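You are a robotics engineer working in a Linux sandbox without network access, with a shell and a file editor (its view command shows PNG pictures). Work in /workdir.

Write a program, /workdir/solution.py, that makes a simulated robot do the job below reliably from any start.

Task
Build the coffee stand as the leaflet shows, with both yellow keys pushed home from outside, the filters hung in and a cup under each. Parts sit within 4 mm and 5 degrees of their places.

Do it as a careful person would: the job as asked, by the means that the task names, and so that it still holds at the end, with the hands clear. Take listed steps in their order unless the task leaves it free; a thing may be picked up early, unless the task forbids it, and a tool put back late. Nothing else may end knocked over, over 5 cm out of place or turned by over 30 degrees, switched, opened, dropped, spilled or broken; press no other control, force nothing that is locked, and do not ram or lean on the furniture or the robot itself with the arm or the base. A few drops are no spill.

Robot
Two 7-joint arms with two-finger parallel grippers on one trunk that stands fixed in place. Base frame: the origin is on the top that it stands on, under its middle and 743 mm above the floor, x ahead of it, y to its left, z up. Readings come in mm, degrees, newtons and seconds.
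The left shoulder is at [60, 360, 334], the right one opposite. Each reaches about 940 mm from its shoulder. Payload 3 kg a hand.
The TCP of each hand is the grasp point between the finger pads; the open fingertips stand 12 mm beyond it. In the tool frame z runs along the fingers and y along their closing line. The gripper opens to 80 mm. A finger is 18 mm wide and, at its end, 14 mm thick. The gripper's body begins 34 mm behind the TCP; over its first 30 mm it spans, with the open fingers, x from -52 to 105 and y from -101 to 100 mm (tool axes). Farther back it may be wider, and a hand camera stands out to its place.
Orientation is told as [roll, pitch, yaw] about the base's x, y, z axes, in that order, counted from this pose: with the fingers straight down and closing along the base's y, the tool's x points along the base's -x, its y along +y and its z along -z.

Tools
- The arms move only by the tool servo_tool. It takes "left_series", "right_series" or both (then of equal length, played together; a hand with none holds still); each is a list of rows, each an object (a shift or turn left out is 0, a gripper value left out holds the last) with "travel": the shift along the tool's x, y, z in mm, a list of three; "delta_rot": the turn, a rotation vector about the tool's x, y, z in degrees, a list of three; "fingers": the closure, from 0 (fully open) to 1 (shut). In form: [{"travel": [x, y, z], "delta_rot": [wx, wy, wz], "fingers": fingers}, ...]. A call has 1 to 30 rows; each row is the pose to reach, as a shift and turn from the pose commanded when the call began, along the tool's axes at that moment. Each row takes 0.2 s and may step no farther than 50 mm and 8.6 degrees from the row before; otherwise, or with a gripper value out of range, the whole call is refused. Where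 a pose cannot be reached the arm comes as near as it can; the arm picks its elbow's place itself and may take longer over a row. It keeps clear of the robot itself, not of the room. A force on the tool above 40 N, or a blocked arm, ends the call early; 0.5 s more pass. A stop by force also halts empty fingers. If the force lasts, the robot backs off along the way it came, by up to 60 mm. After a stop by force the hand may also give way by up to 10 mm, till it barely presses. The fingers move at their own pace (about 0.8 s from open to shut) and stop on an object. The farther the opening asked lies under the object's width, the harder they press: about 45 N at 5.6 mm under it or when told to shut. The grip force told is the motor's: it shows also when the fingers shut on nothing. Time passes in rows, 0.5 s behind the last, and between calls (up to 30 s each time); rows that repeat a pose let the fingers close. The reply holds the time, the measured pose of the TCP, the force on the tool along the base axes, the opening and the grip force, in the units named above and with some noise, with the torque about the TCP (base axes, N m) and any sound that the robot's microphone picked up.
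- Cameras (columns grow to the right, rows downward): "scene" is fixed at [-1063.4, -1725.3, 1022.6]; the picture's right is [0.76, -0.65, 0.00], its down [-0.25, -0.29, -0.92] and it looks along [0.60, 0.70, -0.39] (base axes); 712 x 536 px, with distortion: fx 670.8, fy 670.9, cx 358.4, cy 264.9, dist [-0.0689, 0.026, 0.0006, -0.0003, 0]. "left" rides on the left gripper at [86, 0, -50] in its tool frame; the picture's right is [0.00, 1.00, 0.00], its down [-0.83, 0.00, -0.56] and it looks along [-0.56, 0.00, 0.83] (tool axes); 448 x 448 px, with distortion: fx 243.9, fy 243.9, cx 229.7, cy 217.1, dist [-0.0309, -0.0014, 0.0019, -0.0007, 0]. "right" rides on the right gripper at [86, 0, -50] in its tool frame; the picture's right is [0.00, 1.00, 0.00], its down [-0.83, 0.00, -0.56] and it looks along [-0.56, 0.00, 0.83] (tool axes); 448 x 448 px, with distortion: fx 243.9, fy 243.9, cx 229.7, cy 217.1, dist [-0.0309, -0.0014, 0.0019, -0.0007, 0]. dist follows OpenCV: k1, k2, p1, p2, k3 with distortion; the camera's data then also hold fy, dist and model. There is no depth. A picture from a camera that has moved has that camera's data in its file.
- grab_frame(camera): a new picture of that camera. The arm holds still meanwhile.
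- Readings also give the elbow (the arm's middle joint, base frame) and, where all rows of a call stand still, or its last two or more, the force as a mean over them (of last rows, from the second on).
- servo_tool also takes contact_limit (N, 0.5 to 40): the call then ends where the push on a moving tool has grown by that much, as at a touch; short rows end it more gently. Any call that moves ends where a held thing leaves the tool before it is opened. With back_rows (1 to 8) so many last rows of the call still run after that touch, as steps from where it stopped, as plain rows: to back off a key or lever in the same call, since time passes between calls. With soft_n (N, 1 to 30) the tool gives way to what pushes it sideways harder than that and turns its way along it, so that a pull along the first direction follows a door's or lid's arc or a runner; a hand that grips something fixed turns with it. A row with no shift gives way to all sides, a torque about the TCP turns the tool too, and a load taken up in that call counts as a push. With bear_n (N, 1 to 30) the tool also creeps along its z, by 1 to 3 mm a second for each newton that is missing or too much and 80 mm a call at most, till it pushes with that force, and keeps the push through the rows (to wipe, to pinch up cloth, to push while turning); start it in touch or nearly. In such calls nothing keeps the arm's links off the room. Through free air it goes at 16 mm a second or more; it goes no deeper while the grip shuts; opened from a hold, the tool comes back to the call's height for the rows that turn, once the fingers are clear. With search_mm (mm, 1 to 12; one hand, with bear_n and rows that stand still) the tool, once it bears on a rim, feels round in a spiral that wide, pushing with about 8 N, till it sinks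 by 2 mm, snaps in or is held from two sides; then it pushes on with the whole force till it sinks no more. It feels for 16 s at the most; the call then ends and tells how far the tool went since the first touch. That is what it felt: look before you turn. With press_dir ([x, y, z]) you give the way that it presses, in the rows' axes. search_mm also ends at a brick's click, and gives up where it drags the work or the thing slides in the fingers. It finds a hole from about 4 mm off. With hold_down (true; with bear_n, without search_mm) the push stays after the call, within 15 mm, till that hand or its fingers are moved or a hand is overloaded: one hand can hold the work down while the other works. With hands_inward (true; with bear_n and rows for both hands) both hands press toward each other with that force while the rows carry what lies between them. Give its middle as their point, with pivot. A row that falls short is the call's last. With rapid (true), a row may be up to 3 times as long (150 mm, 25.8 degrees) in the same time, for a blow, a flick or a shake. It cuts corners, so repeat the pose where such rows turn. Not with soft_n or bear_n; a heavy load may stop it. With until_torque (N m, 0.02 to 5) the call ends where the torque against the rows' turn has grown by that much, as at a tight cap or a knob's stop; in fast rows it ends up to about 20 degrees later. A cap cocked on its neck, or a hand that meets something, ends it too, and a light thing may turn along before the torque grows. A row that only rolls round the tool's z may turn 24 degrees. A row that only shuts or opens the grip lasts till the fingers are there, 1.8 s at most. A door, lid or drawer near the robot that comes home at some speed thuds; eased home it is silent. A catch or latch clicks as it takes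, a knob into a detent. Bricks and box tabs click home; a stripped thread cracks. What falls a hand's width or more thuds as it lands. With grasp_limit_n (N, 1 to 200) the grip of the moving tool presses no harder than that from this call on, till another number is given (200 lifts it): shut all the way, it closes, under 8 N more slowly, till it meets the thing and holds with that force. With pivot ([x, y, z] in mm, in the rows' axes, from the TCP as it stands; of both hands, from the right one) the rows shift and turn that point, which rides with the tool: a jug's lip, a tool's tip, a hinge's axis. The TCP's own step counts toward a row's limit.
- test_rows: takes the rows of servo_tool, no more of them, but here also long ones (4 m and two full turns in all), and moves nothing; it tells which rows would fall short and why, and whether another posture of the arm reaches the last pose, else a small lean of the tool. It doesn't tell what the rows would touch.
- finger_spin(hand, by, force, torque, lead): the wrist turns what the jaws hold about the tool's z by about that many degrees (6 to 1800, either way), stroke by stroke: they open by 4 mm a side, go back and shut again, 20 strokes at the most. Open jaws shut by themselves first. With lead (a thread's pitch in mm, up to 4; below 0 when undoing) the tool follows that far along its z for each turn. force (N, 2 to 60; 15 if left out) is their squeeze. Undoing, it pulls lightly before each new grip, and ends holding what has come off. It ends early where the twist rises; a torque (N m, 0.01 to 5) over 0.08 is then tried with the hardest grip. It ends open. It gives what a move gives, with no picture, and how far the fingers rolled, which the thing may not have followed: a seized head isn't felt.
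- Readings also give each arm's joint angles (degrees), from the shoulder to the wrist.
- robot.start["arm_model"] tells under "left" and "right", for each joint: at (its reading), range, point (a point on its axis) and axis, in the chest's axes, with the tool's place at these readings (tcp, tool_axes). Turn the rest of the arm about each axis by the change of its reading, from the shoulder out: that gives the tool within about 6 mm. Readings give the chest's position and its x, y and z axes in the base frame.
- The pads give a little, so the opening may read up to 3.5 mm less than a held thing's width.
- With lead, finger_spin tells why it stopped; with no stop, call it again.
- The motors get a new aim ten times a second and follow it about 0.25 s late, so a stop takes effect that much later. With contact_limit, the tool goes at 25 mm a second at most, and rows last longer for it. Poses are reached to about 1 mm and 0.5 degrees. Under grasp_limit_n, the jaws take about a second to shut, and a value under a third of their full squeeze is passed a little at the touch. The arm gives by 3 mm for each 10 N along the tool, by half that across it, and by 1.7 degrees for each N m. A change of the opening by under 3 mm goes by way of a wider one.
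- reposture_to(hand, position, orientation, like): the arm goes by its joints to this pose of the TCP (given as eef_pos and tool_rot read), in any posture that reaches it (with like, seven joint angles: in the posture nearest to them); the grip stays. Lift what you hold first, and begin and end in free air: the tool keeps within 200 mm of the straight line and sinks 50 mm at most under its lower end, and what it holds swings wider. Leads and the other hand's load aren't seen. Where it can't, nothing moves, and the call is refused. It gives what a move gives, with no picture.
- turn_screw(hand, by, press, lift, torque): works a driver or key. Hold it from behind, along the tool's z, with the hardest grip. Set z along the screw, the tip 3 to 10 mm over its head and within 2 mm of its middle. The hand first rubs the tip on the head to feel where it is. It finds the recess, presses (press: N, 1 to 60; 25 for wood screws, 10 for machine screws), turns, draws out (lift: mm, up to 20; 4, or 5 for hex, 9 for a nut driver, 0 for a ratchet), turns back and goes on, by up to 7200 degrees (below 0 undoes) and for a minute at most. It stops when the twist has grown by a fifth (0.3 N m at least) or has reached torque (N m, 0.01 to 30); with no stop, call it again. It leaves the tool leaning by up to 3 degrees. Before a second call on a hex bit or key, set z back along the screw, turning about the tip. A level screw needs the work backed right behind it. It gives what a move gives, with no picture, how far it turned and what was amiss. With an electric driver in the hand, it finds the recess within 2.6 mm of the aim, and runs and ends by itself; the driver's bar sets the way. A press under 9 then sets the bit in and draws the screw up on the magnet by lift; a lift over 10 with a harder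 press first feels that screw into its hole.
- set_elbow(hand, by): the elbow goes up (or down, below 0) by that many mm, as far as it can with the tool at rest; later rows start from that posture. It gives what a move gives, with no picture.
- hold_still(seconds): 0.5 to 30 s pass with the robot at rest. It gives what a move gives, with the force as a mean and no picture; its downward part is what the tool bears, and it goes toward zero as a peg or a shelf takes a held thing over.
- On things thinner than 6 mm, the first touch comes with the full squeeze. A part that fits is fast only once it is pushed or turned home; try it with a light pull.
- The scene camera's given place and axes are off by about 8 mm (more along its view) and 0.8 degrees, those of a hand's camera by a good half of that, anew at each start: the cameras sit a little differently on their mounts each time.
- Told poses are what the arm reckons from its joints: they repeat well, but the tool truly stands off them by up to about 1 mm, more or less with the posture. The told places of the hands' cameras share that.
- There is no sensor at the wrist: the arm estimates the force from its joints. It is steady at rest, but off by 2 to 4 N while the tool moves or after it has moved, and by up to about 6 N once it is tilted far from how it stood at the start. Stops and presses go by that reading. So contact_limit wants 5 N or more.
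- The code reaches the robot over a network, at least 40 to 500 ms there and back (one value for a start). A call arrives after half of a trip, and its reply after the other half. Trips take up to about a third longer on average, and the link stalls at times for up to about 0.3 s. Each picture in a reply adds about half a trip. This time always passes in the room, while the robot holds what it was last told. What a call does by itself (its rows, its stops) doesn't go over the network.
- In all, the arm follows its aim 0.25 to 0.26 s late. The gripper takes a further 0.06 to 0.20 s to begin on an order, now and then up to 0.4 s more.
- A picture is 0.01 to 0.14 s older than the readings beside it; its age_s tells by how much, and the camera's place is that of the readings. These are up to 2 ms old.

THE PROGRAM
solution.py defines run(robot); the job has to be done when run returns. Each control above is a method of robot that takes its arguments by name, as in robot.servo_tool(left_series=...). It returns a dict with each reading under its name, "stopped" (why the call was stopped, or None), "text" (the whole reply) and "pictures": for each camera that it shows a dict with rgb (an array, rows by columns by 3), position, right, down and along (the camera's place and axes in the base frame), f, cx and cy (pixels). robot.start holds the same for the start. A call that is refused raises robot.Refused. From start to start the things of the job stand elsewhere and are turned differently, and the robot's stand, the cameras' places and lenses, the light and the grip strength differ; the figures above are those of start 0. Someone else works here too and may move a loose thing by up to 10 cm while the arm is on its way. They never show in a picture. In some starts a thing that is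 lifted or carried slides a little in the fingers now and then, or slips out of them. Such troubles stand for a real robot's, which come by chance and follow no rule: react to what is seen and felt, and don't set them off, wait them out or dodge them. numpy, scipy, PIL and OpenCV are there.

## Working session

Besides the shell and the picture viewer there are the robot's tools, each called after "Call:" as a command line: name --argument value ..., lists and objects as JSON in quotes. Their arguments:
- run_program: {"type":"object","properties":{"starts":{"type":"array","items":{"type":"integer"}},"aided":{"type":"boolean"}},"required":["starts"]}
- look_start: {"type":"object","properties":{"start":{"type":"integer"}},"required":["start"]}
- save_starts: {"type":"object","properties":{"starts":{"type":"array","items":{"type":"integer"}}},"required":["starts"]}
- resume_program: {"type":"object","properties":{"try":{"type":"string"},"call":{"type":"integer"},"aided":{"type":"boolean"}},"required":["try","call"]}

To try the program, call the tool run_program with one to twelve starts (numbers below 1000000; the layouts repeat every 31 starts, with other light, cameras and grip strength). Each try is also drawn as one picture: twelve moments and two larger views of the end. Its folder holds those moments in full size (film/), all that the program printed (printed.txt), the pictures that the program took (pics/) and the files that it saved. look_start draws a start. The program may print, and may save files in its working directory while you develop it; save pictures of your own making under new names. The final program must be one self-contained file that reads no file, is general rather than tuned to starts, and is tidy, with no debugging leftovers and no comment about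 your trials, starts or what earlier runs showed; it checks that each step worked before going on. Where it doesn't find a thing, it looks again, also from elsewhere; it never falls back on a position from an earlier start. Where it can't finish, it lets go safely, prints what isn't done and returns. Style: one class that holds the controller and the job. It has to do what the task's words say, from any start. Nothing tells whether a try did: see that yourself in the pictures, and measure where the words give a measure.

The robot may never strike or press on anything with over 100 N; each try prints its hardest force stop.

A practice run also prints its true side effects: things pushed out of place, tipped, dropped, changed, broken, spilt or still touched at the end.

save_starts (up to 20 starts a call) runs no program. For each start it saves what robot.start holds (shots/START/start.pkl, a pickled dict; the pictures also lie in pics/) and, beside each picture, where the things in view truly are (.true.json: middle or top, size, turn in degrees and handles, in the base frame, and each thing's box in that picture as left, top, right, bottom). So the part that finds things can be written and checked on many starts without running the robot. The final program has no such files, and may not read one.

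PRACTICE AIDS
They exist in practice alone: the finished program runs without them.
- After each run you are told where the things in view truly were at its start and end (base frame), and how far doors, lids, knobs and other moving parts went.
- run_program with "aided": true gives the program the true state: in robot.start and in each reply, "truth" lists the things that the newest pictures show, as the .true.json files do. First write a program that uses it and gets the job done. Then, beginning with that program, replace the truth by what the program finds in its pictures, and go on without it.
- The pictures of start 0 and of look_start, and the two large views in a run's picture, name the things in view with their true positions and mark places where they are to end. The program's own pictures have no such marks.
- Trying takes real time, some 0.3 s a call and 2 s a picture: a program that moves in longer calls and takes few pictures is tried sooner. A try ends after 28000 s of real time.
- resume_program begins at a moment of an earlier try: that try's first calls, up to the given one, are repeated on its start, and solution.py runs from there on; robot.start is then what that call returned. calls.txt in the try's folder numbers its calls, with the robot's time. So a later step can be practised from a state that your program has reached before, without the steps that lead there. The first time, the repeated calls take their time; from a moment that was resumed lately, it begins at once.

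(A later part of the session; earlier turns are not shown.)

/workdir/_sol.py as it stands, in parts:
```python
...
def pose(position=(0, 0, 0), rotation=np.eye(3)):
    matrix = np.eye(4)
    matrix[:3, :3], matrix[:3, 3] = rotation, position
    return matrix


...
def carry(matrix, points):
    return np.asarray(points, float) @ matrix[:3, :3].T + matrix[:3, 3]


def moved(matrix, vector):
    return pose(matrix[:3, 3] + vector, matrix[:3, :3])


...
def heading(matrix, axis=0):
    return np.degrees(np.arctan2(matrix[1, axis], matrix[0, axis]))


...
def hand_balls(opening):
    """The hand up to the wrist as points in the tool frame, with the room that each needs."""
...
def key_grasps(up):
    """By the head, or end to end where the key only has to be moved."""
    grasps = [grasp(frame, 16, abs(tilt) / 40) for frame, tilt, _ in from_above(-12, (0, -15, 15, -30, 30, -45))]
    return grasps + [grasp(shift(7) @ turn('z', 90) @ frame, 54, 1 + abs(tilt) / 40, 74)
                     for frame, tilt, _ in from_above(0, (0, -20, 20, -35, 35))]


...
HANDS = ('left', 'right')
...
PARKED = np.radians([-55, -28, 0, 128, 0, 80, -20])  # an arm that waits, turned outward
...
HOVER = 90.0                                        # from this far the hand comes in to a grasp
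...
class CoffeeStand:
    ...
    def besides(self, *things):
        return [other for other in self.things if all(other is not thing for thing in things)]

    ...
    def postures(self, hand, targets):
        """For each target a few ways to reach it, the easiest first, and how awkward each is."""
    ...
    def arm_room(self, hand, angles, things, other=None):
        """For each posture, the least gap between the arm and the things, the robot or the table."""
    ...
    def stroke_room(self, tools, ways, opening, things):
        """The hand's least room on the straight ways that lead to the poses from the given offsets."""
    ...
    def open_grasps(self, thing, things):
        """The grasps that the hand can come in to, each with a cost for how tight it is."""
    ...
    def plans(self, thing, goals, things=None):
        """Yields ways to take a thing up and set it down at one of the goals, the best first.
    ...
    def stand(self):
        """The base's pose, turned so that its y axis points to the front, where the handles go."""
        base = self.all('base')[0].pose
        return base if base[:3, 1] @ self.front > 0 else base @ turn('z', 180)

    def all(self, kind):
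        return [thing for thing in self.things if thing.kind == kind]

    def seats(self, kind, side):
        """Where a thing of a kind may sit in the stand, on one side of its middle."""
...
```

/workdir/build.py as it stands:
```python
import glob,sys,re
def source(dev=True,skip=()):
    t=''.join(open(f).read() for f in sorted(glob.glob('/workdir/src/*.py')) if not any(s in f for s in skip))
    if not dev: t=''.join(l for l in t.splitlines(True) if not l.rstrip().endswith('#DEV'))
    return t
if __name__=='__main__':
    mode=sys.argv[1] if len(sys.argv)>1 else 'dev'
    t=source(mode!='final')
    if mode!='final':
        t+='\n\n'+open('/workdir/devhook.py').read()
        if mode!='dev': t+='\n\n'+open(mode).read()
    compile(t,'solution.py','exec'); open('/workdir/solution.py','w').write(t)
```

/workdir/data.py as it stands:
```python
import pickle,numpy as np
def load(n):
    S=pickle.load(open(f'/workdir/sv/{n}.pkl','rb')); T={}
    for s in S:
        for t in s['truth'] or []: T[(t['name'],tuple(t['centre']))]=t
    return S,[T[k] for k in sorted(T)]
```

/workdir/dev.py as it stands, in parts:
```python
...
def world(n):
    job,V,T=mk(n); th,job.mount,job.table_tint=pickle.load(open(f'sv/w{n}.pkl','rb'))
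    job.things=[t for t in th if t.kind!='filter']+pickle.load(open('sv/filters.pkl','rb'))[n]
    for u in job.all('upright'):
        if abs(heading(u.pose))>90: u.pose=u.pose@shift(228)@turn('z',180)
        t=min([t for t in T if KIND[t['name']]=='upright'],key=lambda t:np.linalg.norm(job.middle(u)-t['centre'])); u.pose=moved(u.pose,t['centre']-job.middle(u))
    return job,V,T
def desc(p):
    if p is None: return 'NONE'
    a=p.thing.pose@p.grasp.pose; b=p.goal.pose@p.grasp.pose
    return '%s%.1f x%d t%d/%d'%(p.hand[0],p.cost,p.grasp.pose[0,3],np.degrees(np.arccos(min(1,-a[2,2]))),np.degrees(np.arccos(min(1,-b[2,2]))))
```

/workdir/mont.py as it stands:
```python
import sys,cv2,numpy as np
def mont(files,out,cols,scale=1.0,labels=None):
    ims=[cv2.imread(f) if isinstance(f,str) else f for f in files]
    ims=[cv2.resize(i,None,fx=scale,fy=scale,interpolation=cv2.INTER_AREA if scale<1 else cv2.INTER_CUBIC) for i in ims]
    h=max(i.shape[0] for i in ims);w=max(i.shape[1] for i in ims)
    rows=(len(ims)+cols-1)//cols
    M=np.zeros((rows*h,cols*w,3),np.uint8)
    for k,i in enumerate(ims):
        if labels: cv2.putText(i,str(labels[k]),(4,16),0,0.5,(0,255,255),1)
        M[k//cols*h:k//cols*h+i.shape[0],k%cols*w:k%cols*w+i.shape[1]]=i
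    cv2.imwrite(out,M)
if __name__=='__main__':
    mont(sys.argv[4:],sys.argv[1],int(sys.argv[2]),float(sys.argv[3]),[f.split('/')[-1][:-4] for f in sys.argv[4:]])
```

View /workdir/v/pl0.png

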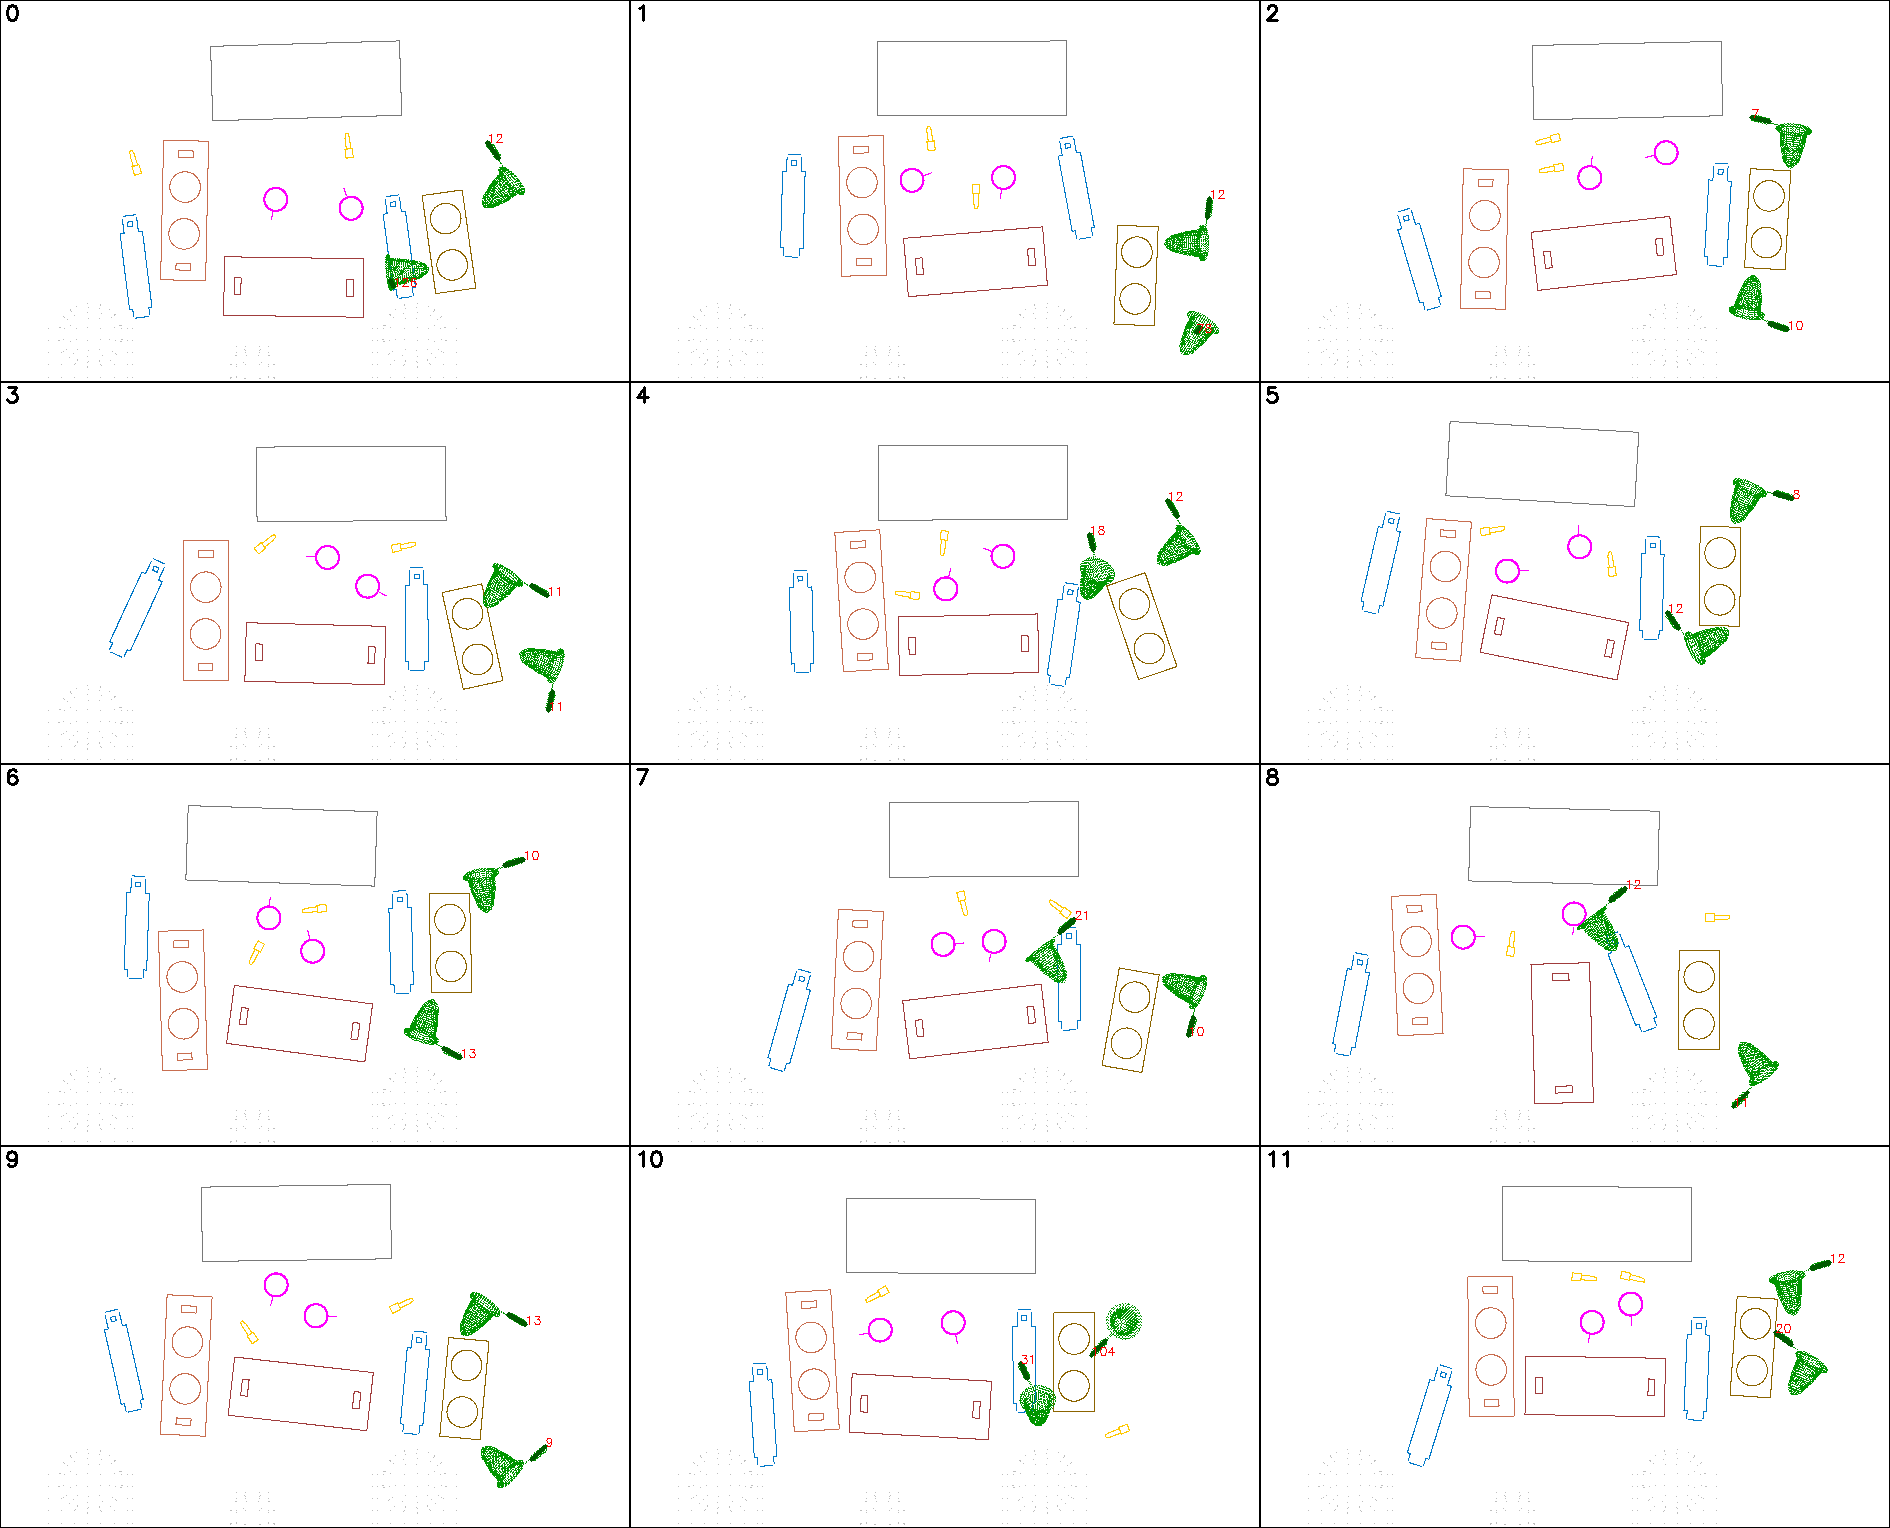

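View /workdir/v/pl1.png

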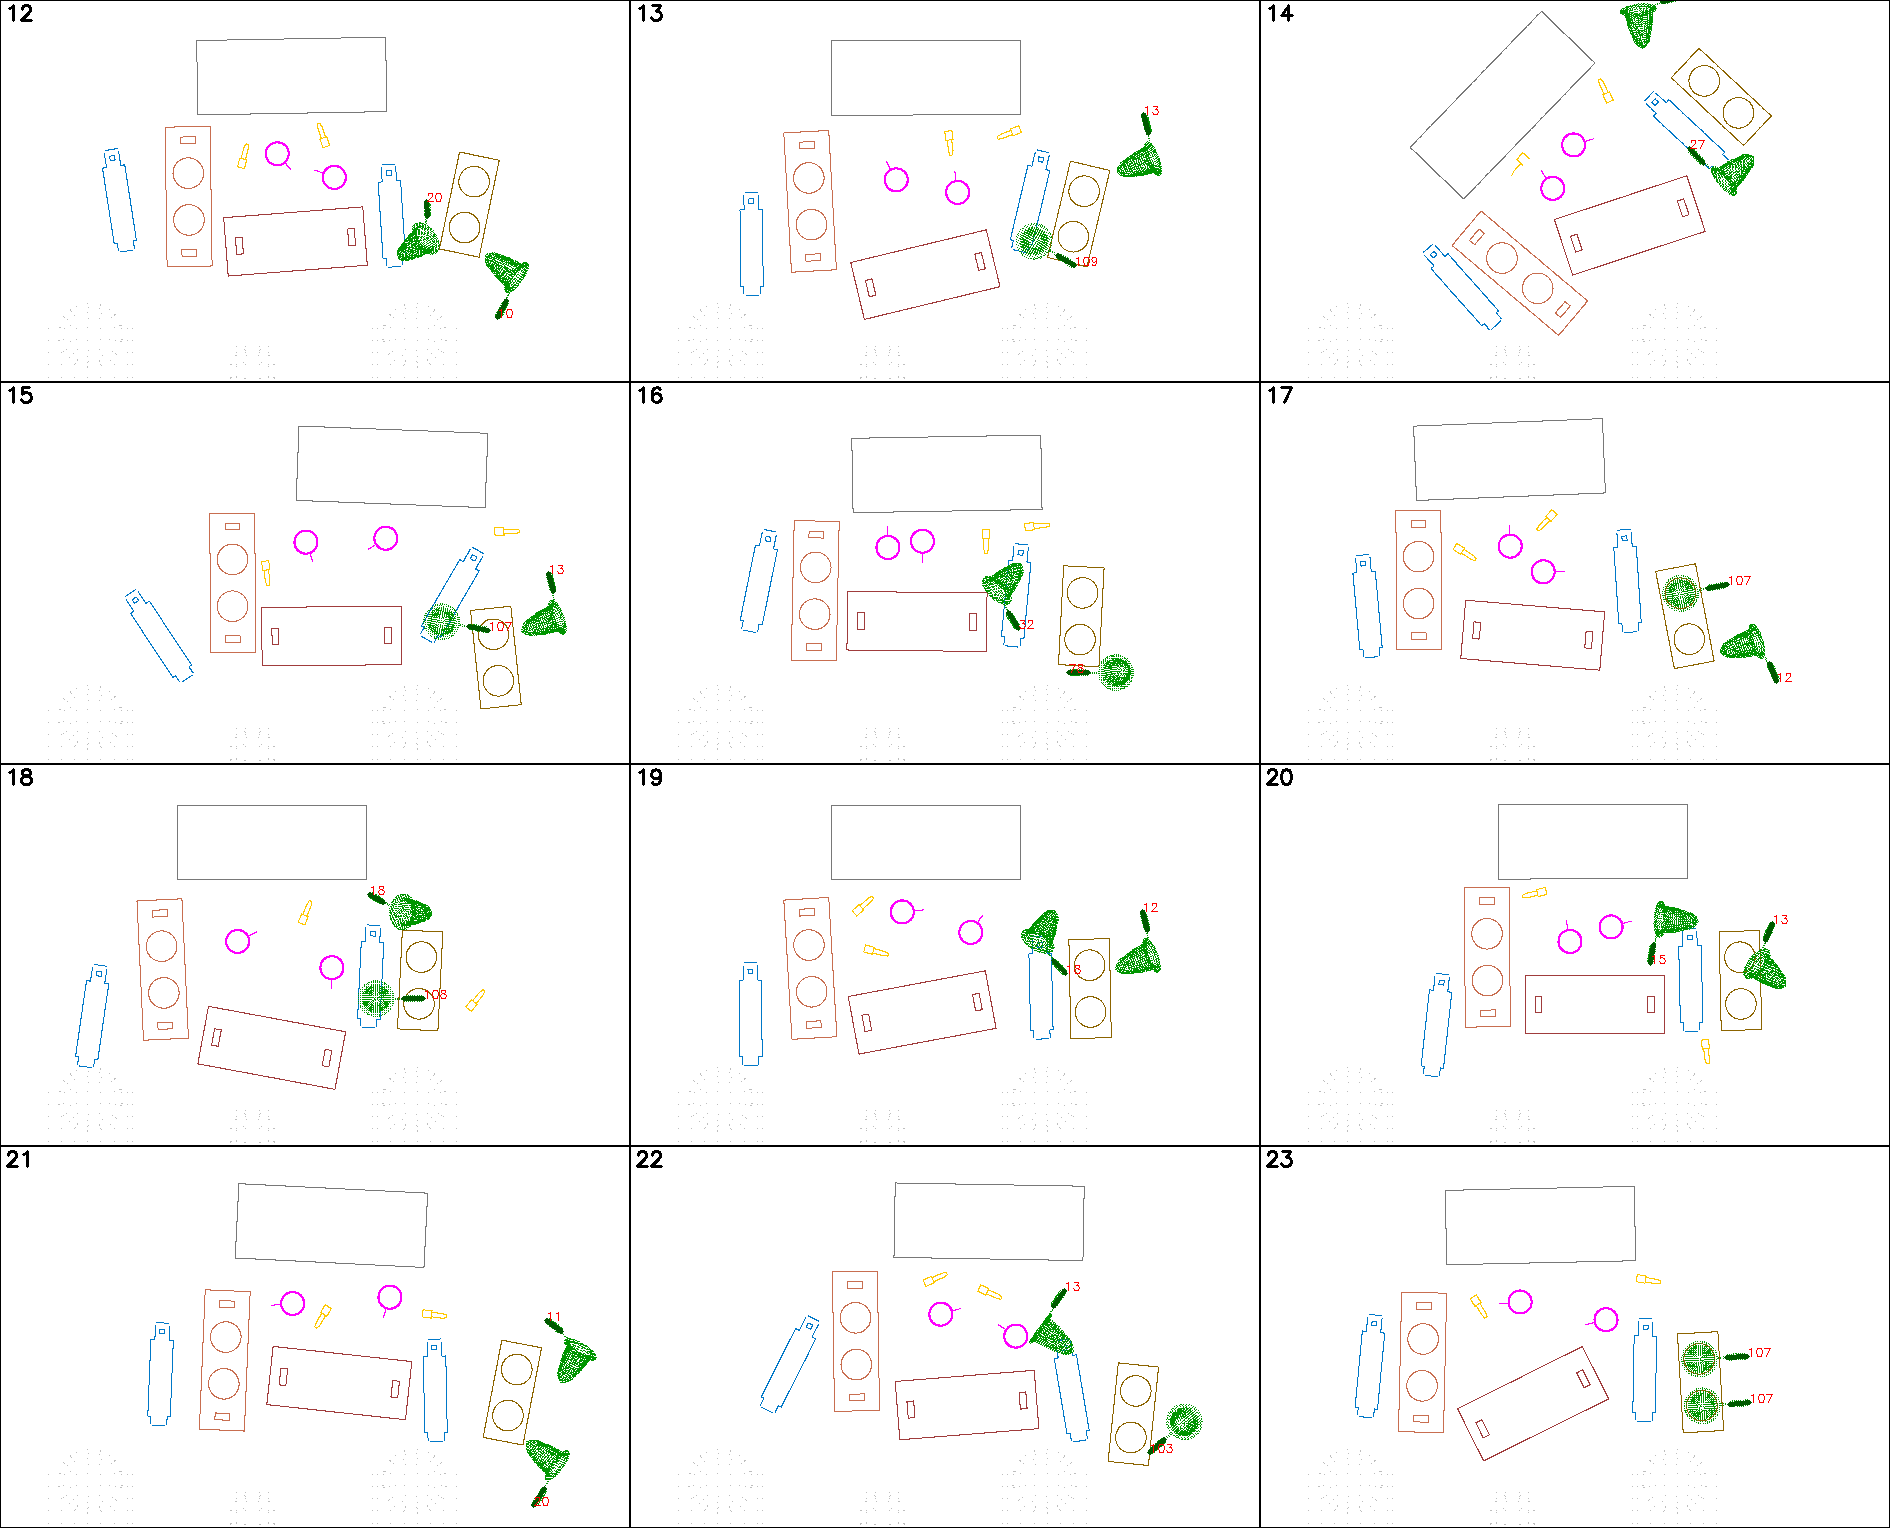

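View /workdir/v/pl2.png

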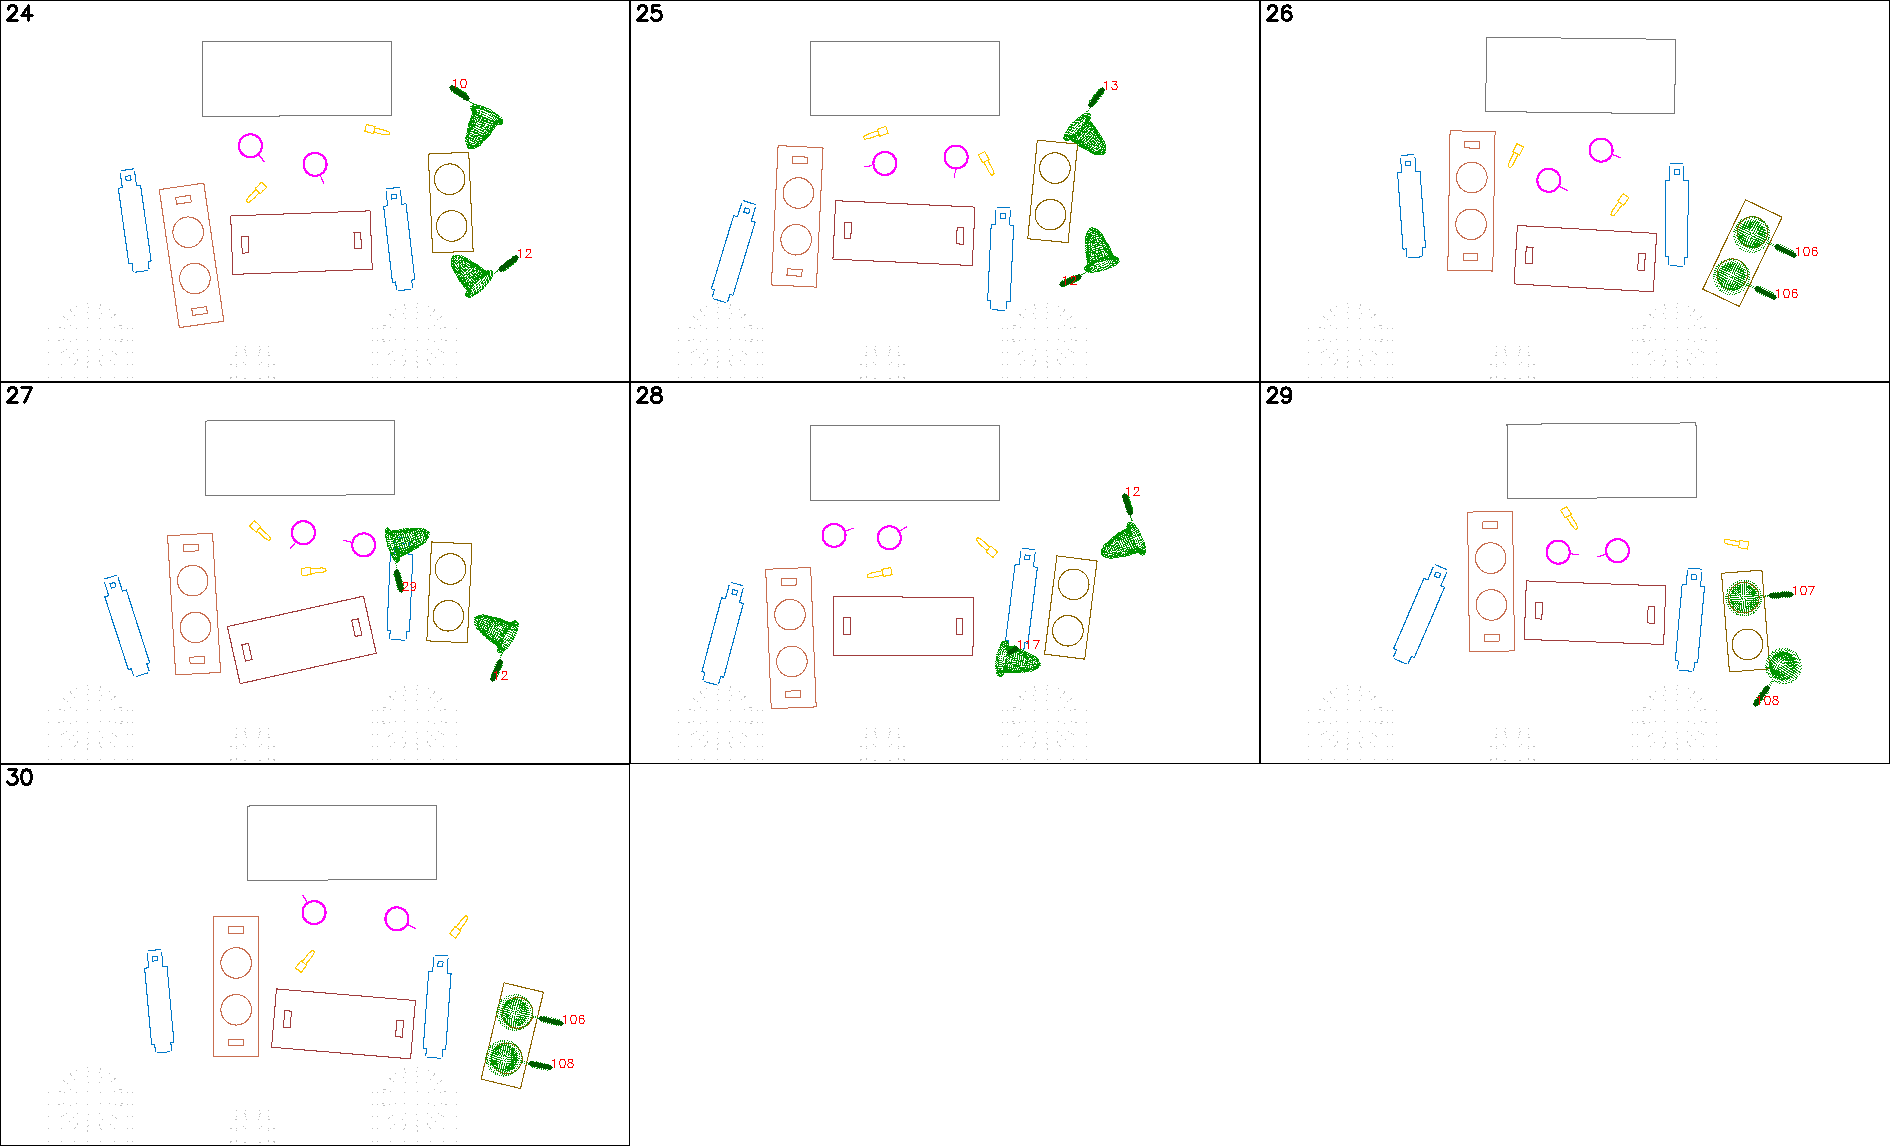

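```bash
cd /workdir && python3 - <<'E'
from dev import *
import glob
print([ (n,[round(t['yaw']) for t in load(n)[1] if 'base' in t['name']]) for n in range(31)])
fs=sorted(glob.glob('runs/004_start1/pics/*_left.png'))
ims=[cv2.resize(cv2.imread(f)[::-1,::-1],None,fx=.5,fy=.5) for f in fs]
while len(ims)%5: ims.append(ims[0]*0)
cv2.imwrite('v/m.png',np.vstack([np.hstack(ims[i:i+5]) for i in range(0,len(ims),5)])); print(fs)
E
```

```text
[(0, [89]), (1, [-85]), (2, [-84]), (3, [-92]), (4, [-89]), (5, [-102]), (6, [-98]), (7, [-83]), (8, [-178]), (9, [-97]), (10, [-93]), (11, [-91]), (12, [-86]), (13, [103]), (14, [-72]), (15, [-90]), (16, [-91]), (17, [-95]), (18, [-101]), (19, [-79]), (20, [-90]), (21, [-96]), (22, [-85]), (23, [-64]), (24, [-88]), (25, [-93]), (26, [87]), (27, [-77]), (28, [-90]), (29, [-92]), (30, [-95])]
['runs/004_start1/pics/000_left.png', 'runs/004_start1/pics/004_left.png', 'runs/004_start1/pics/007_left.png', 'runs/004_start1/pics/009_left.png', 'runs/004_start1/pics/011_left.png', 'runs/004_start1/pics/013_left.png', 'runs/004_start1/pics/016_left.png', 'runs/004_start1/pics/018_left.png', 'runs/004_start1/pics/020_left.png', 'runs/004_start1/pics/022_left.png', 'runs/004_start1/pics/026_left.png', 'runs/004_start1/pics/028_left.png', 'runs/004_start1/pics/031_left.png']
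```

View /workdir/v/m.png

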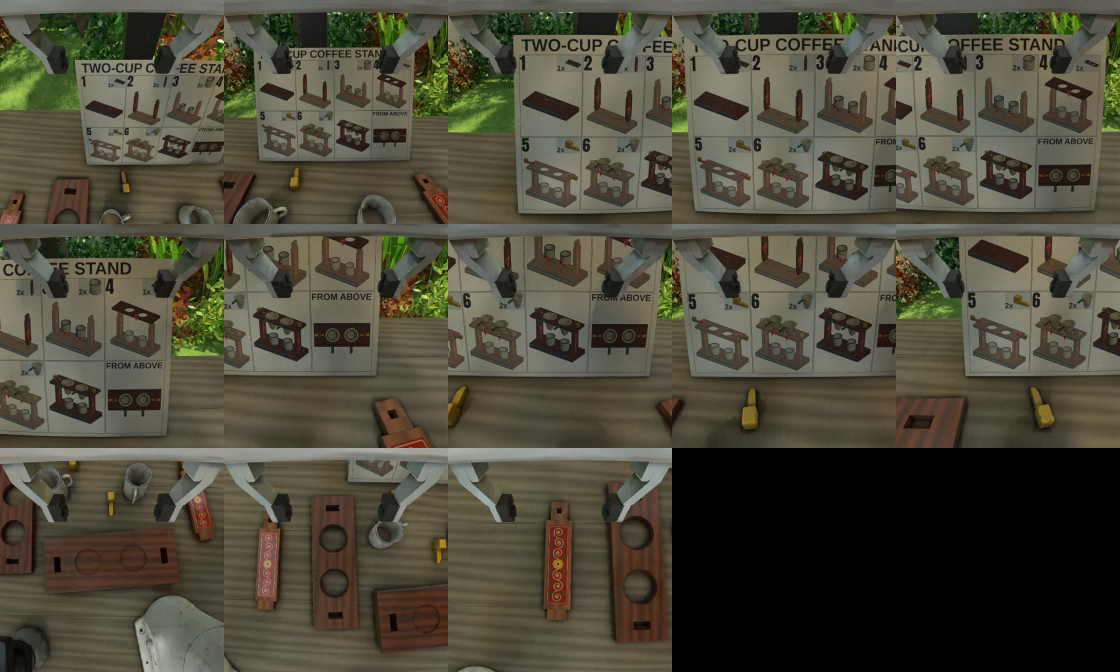

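```bash
cd /workdir
cat > t12.py <<'E'
from dev import *
job,V,T=world(1)
for kind in ('upright','cup','board'):
    for t,s in zip(job.all(kind),(-1,1)): t.pose=job.seats(kind,s)[0].pose
for s in (-1,1):
  for key in job.all('key'):
    g=job.seats('key',s)[0]; others=job.besides(key)
    gs=job.open_grasps(key,job.things)
    print(s,g.pose[:3,3],len(gs),desc(next(job.plans(key,[g]),None)))
    for gr,c in gs[:6]:
        tool=g.pose@gr.pose; ways=[*g.way,-HOVER*tool[:3,2]]
        print('  ',gr.width,job.stroke_room([tool]*3,ways,gr.opening,others),[job.postures(h,[tool])[1][0,0].round(1) for h in HANDS],[job.postures(h,[key.pose@gr.pose])[1][0,0].round(1) for h in HANDS],
          [job.arm_room(h,job.postures(h,[tool])[0][0,:1],others,PARKED).round() for h in HANDS])
E
python3 t12.py
```

```text
-1 [ 230.33 -338.15  214.  ] 7 NONE
   16 [1.8 1.8 1.8] [np.float64(0.4), np.float64(inf)] [np.float64(0.3), np.float64(0.5)] [array([-50.]), array([24.])]
   16 [1.8 1.8 1.8] [np.float64(0.2), np.float64(inf)] [np.float64(0.3), np.float64(0.5)] [array([-50.]), array([23.])]
   16 [1.8 1.8 1.8] [np.float64(1.4), np.float64(inf)] [np.float64(0.3), np.float64(0.3)] [array([-43.]), array([14.])]
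   16 [1.8 1.8 1.8] [np.float64(1.2), np.float64(inf)] [np.float64(0.2), np.float64(0.1)] [array([-43.]), array([16.])]
   16 [1.8 1.8 1.8] [np.float64(inf), np.float64(inf)] [np.float64(0.3), np.float64(0.2)] [array([-45.]), array([30.])]
   16 [1.8 1.8 1.8] [np.float64(inf), np.float64(inf)] [np.float64(0.3), np.float64(0.1)] [array([-53.]), array([32.])]
-1 [ 230.33 -338.15  214.  ] 7 NONE
   16 [1.8 1.8 1.8] [np.float64(0.4), np.float64(inf)] [np.float64(0.2), np.float64(0.2)] [array([-50.]), array([24.])]
   16 [1.8 1.8 1.8] [np.float64(1.4), np.float64(inf)] [np.float64(0.3), np.float64(0.3)] [array([-43.]), array([14.])]
   16 [1.8 1.8 1.8] [np.float64(1.2), np.float64(inf)] [np.float64(0.3), np.float64(0.4)] [array([-43.]), array([16.])]
   16 [1.8 1.8 1.8] [np.float64(0.4), np.float64(inf)] [np.float64(0.2), np.float64(0.1)] [array([-54.]), array([11.])]
   16 [1.8 1.8 1.8] [np.float64(inf), np.float64(inf)] [np.float64(0.6), np.float64(1.5)] [array([-45.]), array([30.])]
   16 [1.8 1.8 1.8] [np.float64(inf), np.float64(inf)] [np.float64(0.4), np.float64(1.0)] [array([-53.]), array([32.])]
1 [208.52 -75.05 214.  ] 7 l0.4 x-12 t0/0
   16 [1.8 1.8 1.8] [np.float64(0.1), np.float64(2.0)] [np.float64(0.3), np.float64(0.5)] [array([32.]), array([32.])]
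   16 [1.8 1.8 1.8] [np.float64(0.7), np.float64(0.9)] [np.float64(0.3), np.float64(0.5)] [array([32.]), array([32.])]
   16 [1.8 1.8 1.8] [np.float64(0.2), np.float64(1.3)] [np.float64(0.3), np.float64(0.3)] [array([32.]), array([32.])]
   16 [1.8 1.8 1.8] [np.float64(1.2), np.float64(0.2)] [np.float64(0.2), np.float64(0.1)] [array([32.]), array([32.])]
   16 [1.8 1.8 1.8] [np.float64(0.7), np.float64(1.0)] [np.float64(0.3), np.float64(0.2)] [array([32.]), array([32.])]
   16 [1.8 1.8 1.8] [np.float64(1.4), np.float64(0.1)] [np.float64(0.3), np.float64(0.1)] [array([32.]), array([32.])]
1 [208.52 -75.05 214.  ] 7 l0.3 x-12 t0/0
   16 [1.8 1.8 1.8] [np.float64(0.1), np.float64(2.0)] [np.float64(0.2), np.float64(0.2)] [array([32.]), array([32.])]
   16 [1.8 1.8 1.8] [np.float64(0.2), np.float64(1.3)] [np.float64(0.3), np.float64(0.3)] [array([32.]), array([32.])]
   16 [1.8 1.8 1.8] [np.float64(1.2), np.float64(0.2)] [np.float64(0.3), np.float64(0.4)] [array([32.]), array([32.])]
   16 [1.8 1.8 1.8] [np.float64(0.1), np.float64(2.8)] [np.float64(0.2), np.float64(0.1)] [array([32.]), array([32.])]
   16 [1.8 1.8 1.8] [np.float64(0.7), np.float64(1.0)] [np.float64(0.6), np.float64(1.5)] [array([32.]), array([32.])]
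   16 [1.8 1.8 1.8] [np.float64(1.4), np.float64(0.1)] [np.float64(0.4), np.float64(1.0)] [array([32.]), array([32.])]
```

```bash
cd /workdir && cat > t12.py <<'E'
from dev import *
for n in range(31):
    job,V,T=world(n); S=job.stand(); o=[]
    for s in (-1,1):
        g=job.seats('key',s)[0]; gr=key_grasps(None)[0]; best=[]
        for gr in key_grasps(None)[:2]:
            p=np.vstack([carry(moved(g.pose@gr.pose,w),hand_balls(40)[:,:3]) for w in (0*g.way[1],g.way[1])]); r=np.tile(hand_balls(40)[:,3],2)
            best.append(min((np.hypot(p[:,0]-60,abs(p[:,1])-360)-r).min(),999))
        o.append('key(%d,%d) d=%d'%(*g.pose[:2,3],max(best)))
    print(n,'base',S[:2,3].round(),round(heading(S)),*o)
E
python3 t12.py; python3 - <<'E'
import cv2,numpy as np,glob
fs=[f'/workdir/shots/{n}/pics/000_scene.png' for n in (1,5,8,14,20,27)]
import os
fs=[f if os.path.exists(f) else glob.glob(os.path.dirname(f)+'/*scene.png')[0] for f in fs]
ims=[cv2.resize(cv2.imread(f),None,fx=.75,fy=.75) for f in fs]
cv2.imwrite('/workdir/v/m.png',np.vstack([np.hstack(ims[:3]),np.hstack(ims[3:])]))
E
```

```text
0 base [163. -92.] 89 key(161,-223) d=61 key(165,40) d=195
1 base [ 219. -207.] 95 key(230,-338) d=66 key(208,-75) d=236
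2 base [ 238. -203.] 97 key(253,-334) d=89 key(222,-71) d=245
3 base [ 197. -140.] 89 key(193,-271) d=31 key(200,-7) d=251
4 base [ 217. -191.] 91 key(220,-323) d=55 key(214,-59) d=255
5 base [234. -93.] 79 key(207,-222) d=88 key(259,36) d=254
6 base [ 224. -105.] 82 key(206,-235) d=71 key(241,26) d=252
7 base [ 229. -206.] 97 key(244,-337) d=80 key(213,-75) d=237
8 base [ 203. -110.] 2 key(70,-114) d=139 key(334,-106) d=293
9 base [ 250. -107.] 84 key(235,-238) d=85 key(264,23) d=268
10 base [222. -84.] 87 key(214,-215) d=87 key(228,47) d=218
11 base [ 267. -184.] 89 key(264,-315) d=98 key(269,-51) d=286
12 base [265. -95.] 94 key(274,-227) d=125 key(254,36) d=235
13 base [191. -95.] 104 key(221,-223) d=86 key(159,33) d=212
14 base [ 300. -261.] 108 key(341,-385) d=185 key(258,-135) d=209
15 base [ 237. -176.] 90 key(237,-307) d=72 key(235,-43) d=277
16 base [269. -77.] 89 key(267,-208) d=127 key(270,55) d=240
17 base [238. -45.] 85 key(227,-176) d=129 key(249,86) d=210
18 base [170. -43.] 79 key(146,-172) d=69 key(194,87) d=183
19 base [249. -88.] 101 key(273,-217) d=133 key(224,41) d=218
20 base [ 267. -183.] 90 key(266,-314) d=100 key(266,-50) d=286
21 base [ 274. -193.] 84 key(259,-324) d=89 key(288,-61) d=291
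22 base [ 225. -188.] 95 key(236,-319) d=73 key(214,-56) d=256
23 base [228. -46.] 116 key(287,-163) d=185 key(169,72) d=176
24 base [ 262. -109.] 92 key(266,-240) d=111 key(257,23) d=248
25 base [283. -48.] 87 key(277,-179) d=154 key(289,84) d=233
26 base [ 226. -162.] 87 key(218,-293) d=49 key(233,-30) d=280
27 base [ 228. -110.] 103 key(256,-238) d=113 key(199,19) d=232
28 base [258. -46.] 90 key(257,-178) d=141 key(258,85) d=213
29 base [ 288. -183.] 88 key(283,-315) d=116 key(293,-51) d=300
30 base [ 224. -202.] 85 key(212,-333) d=44 key(234,-70) d=256
```

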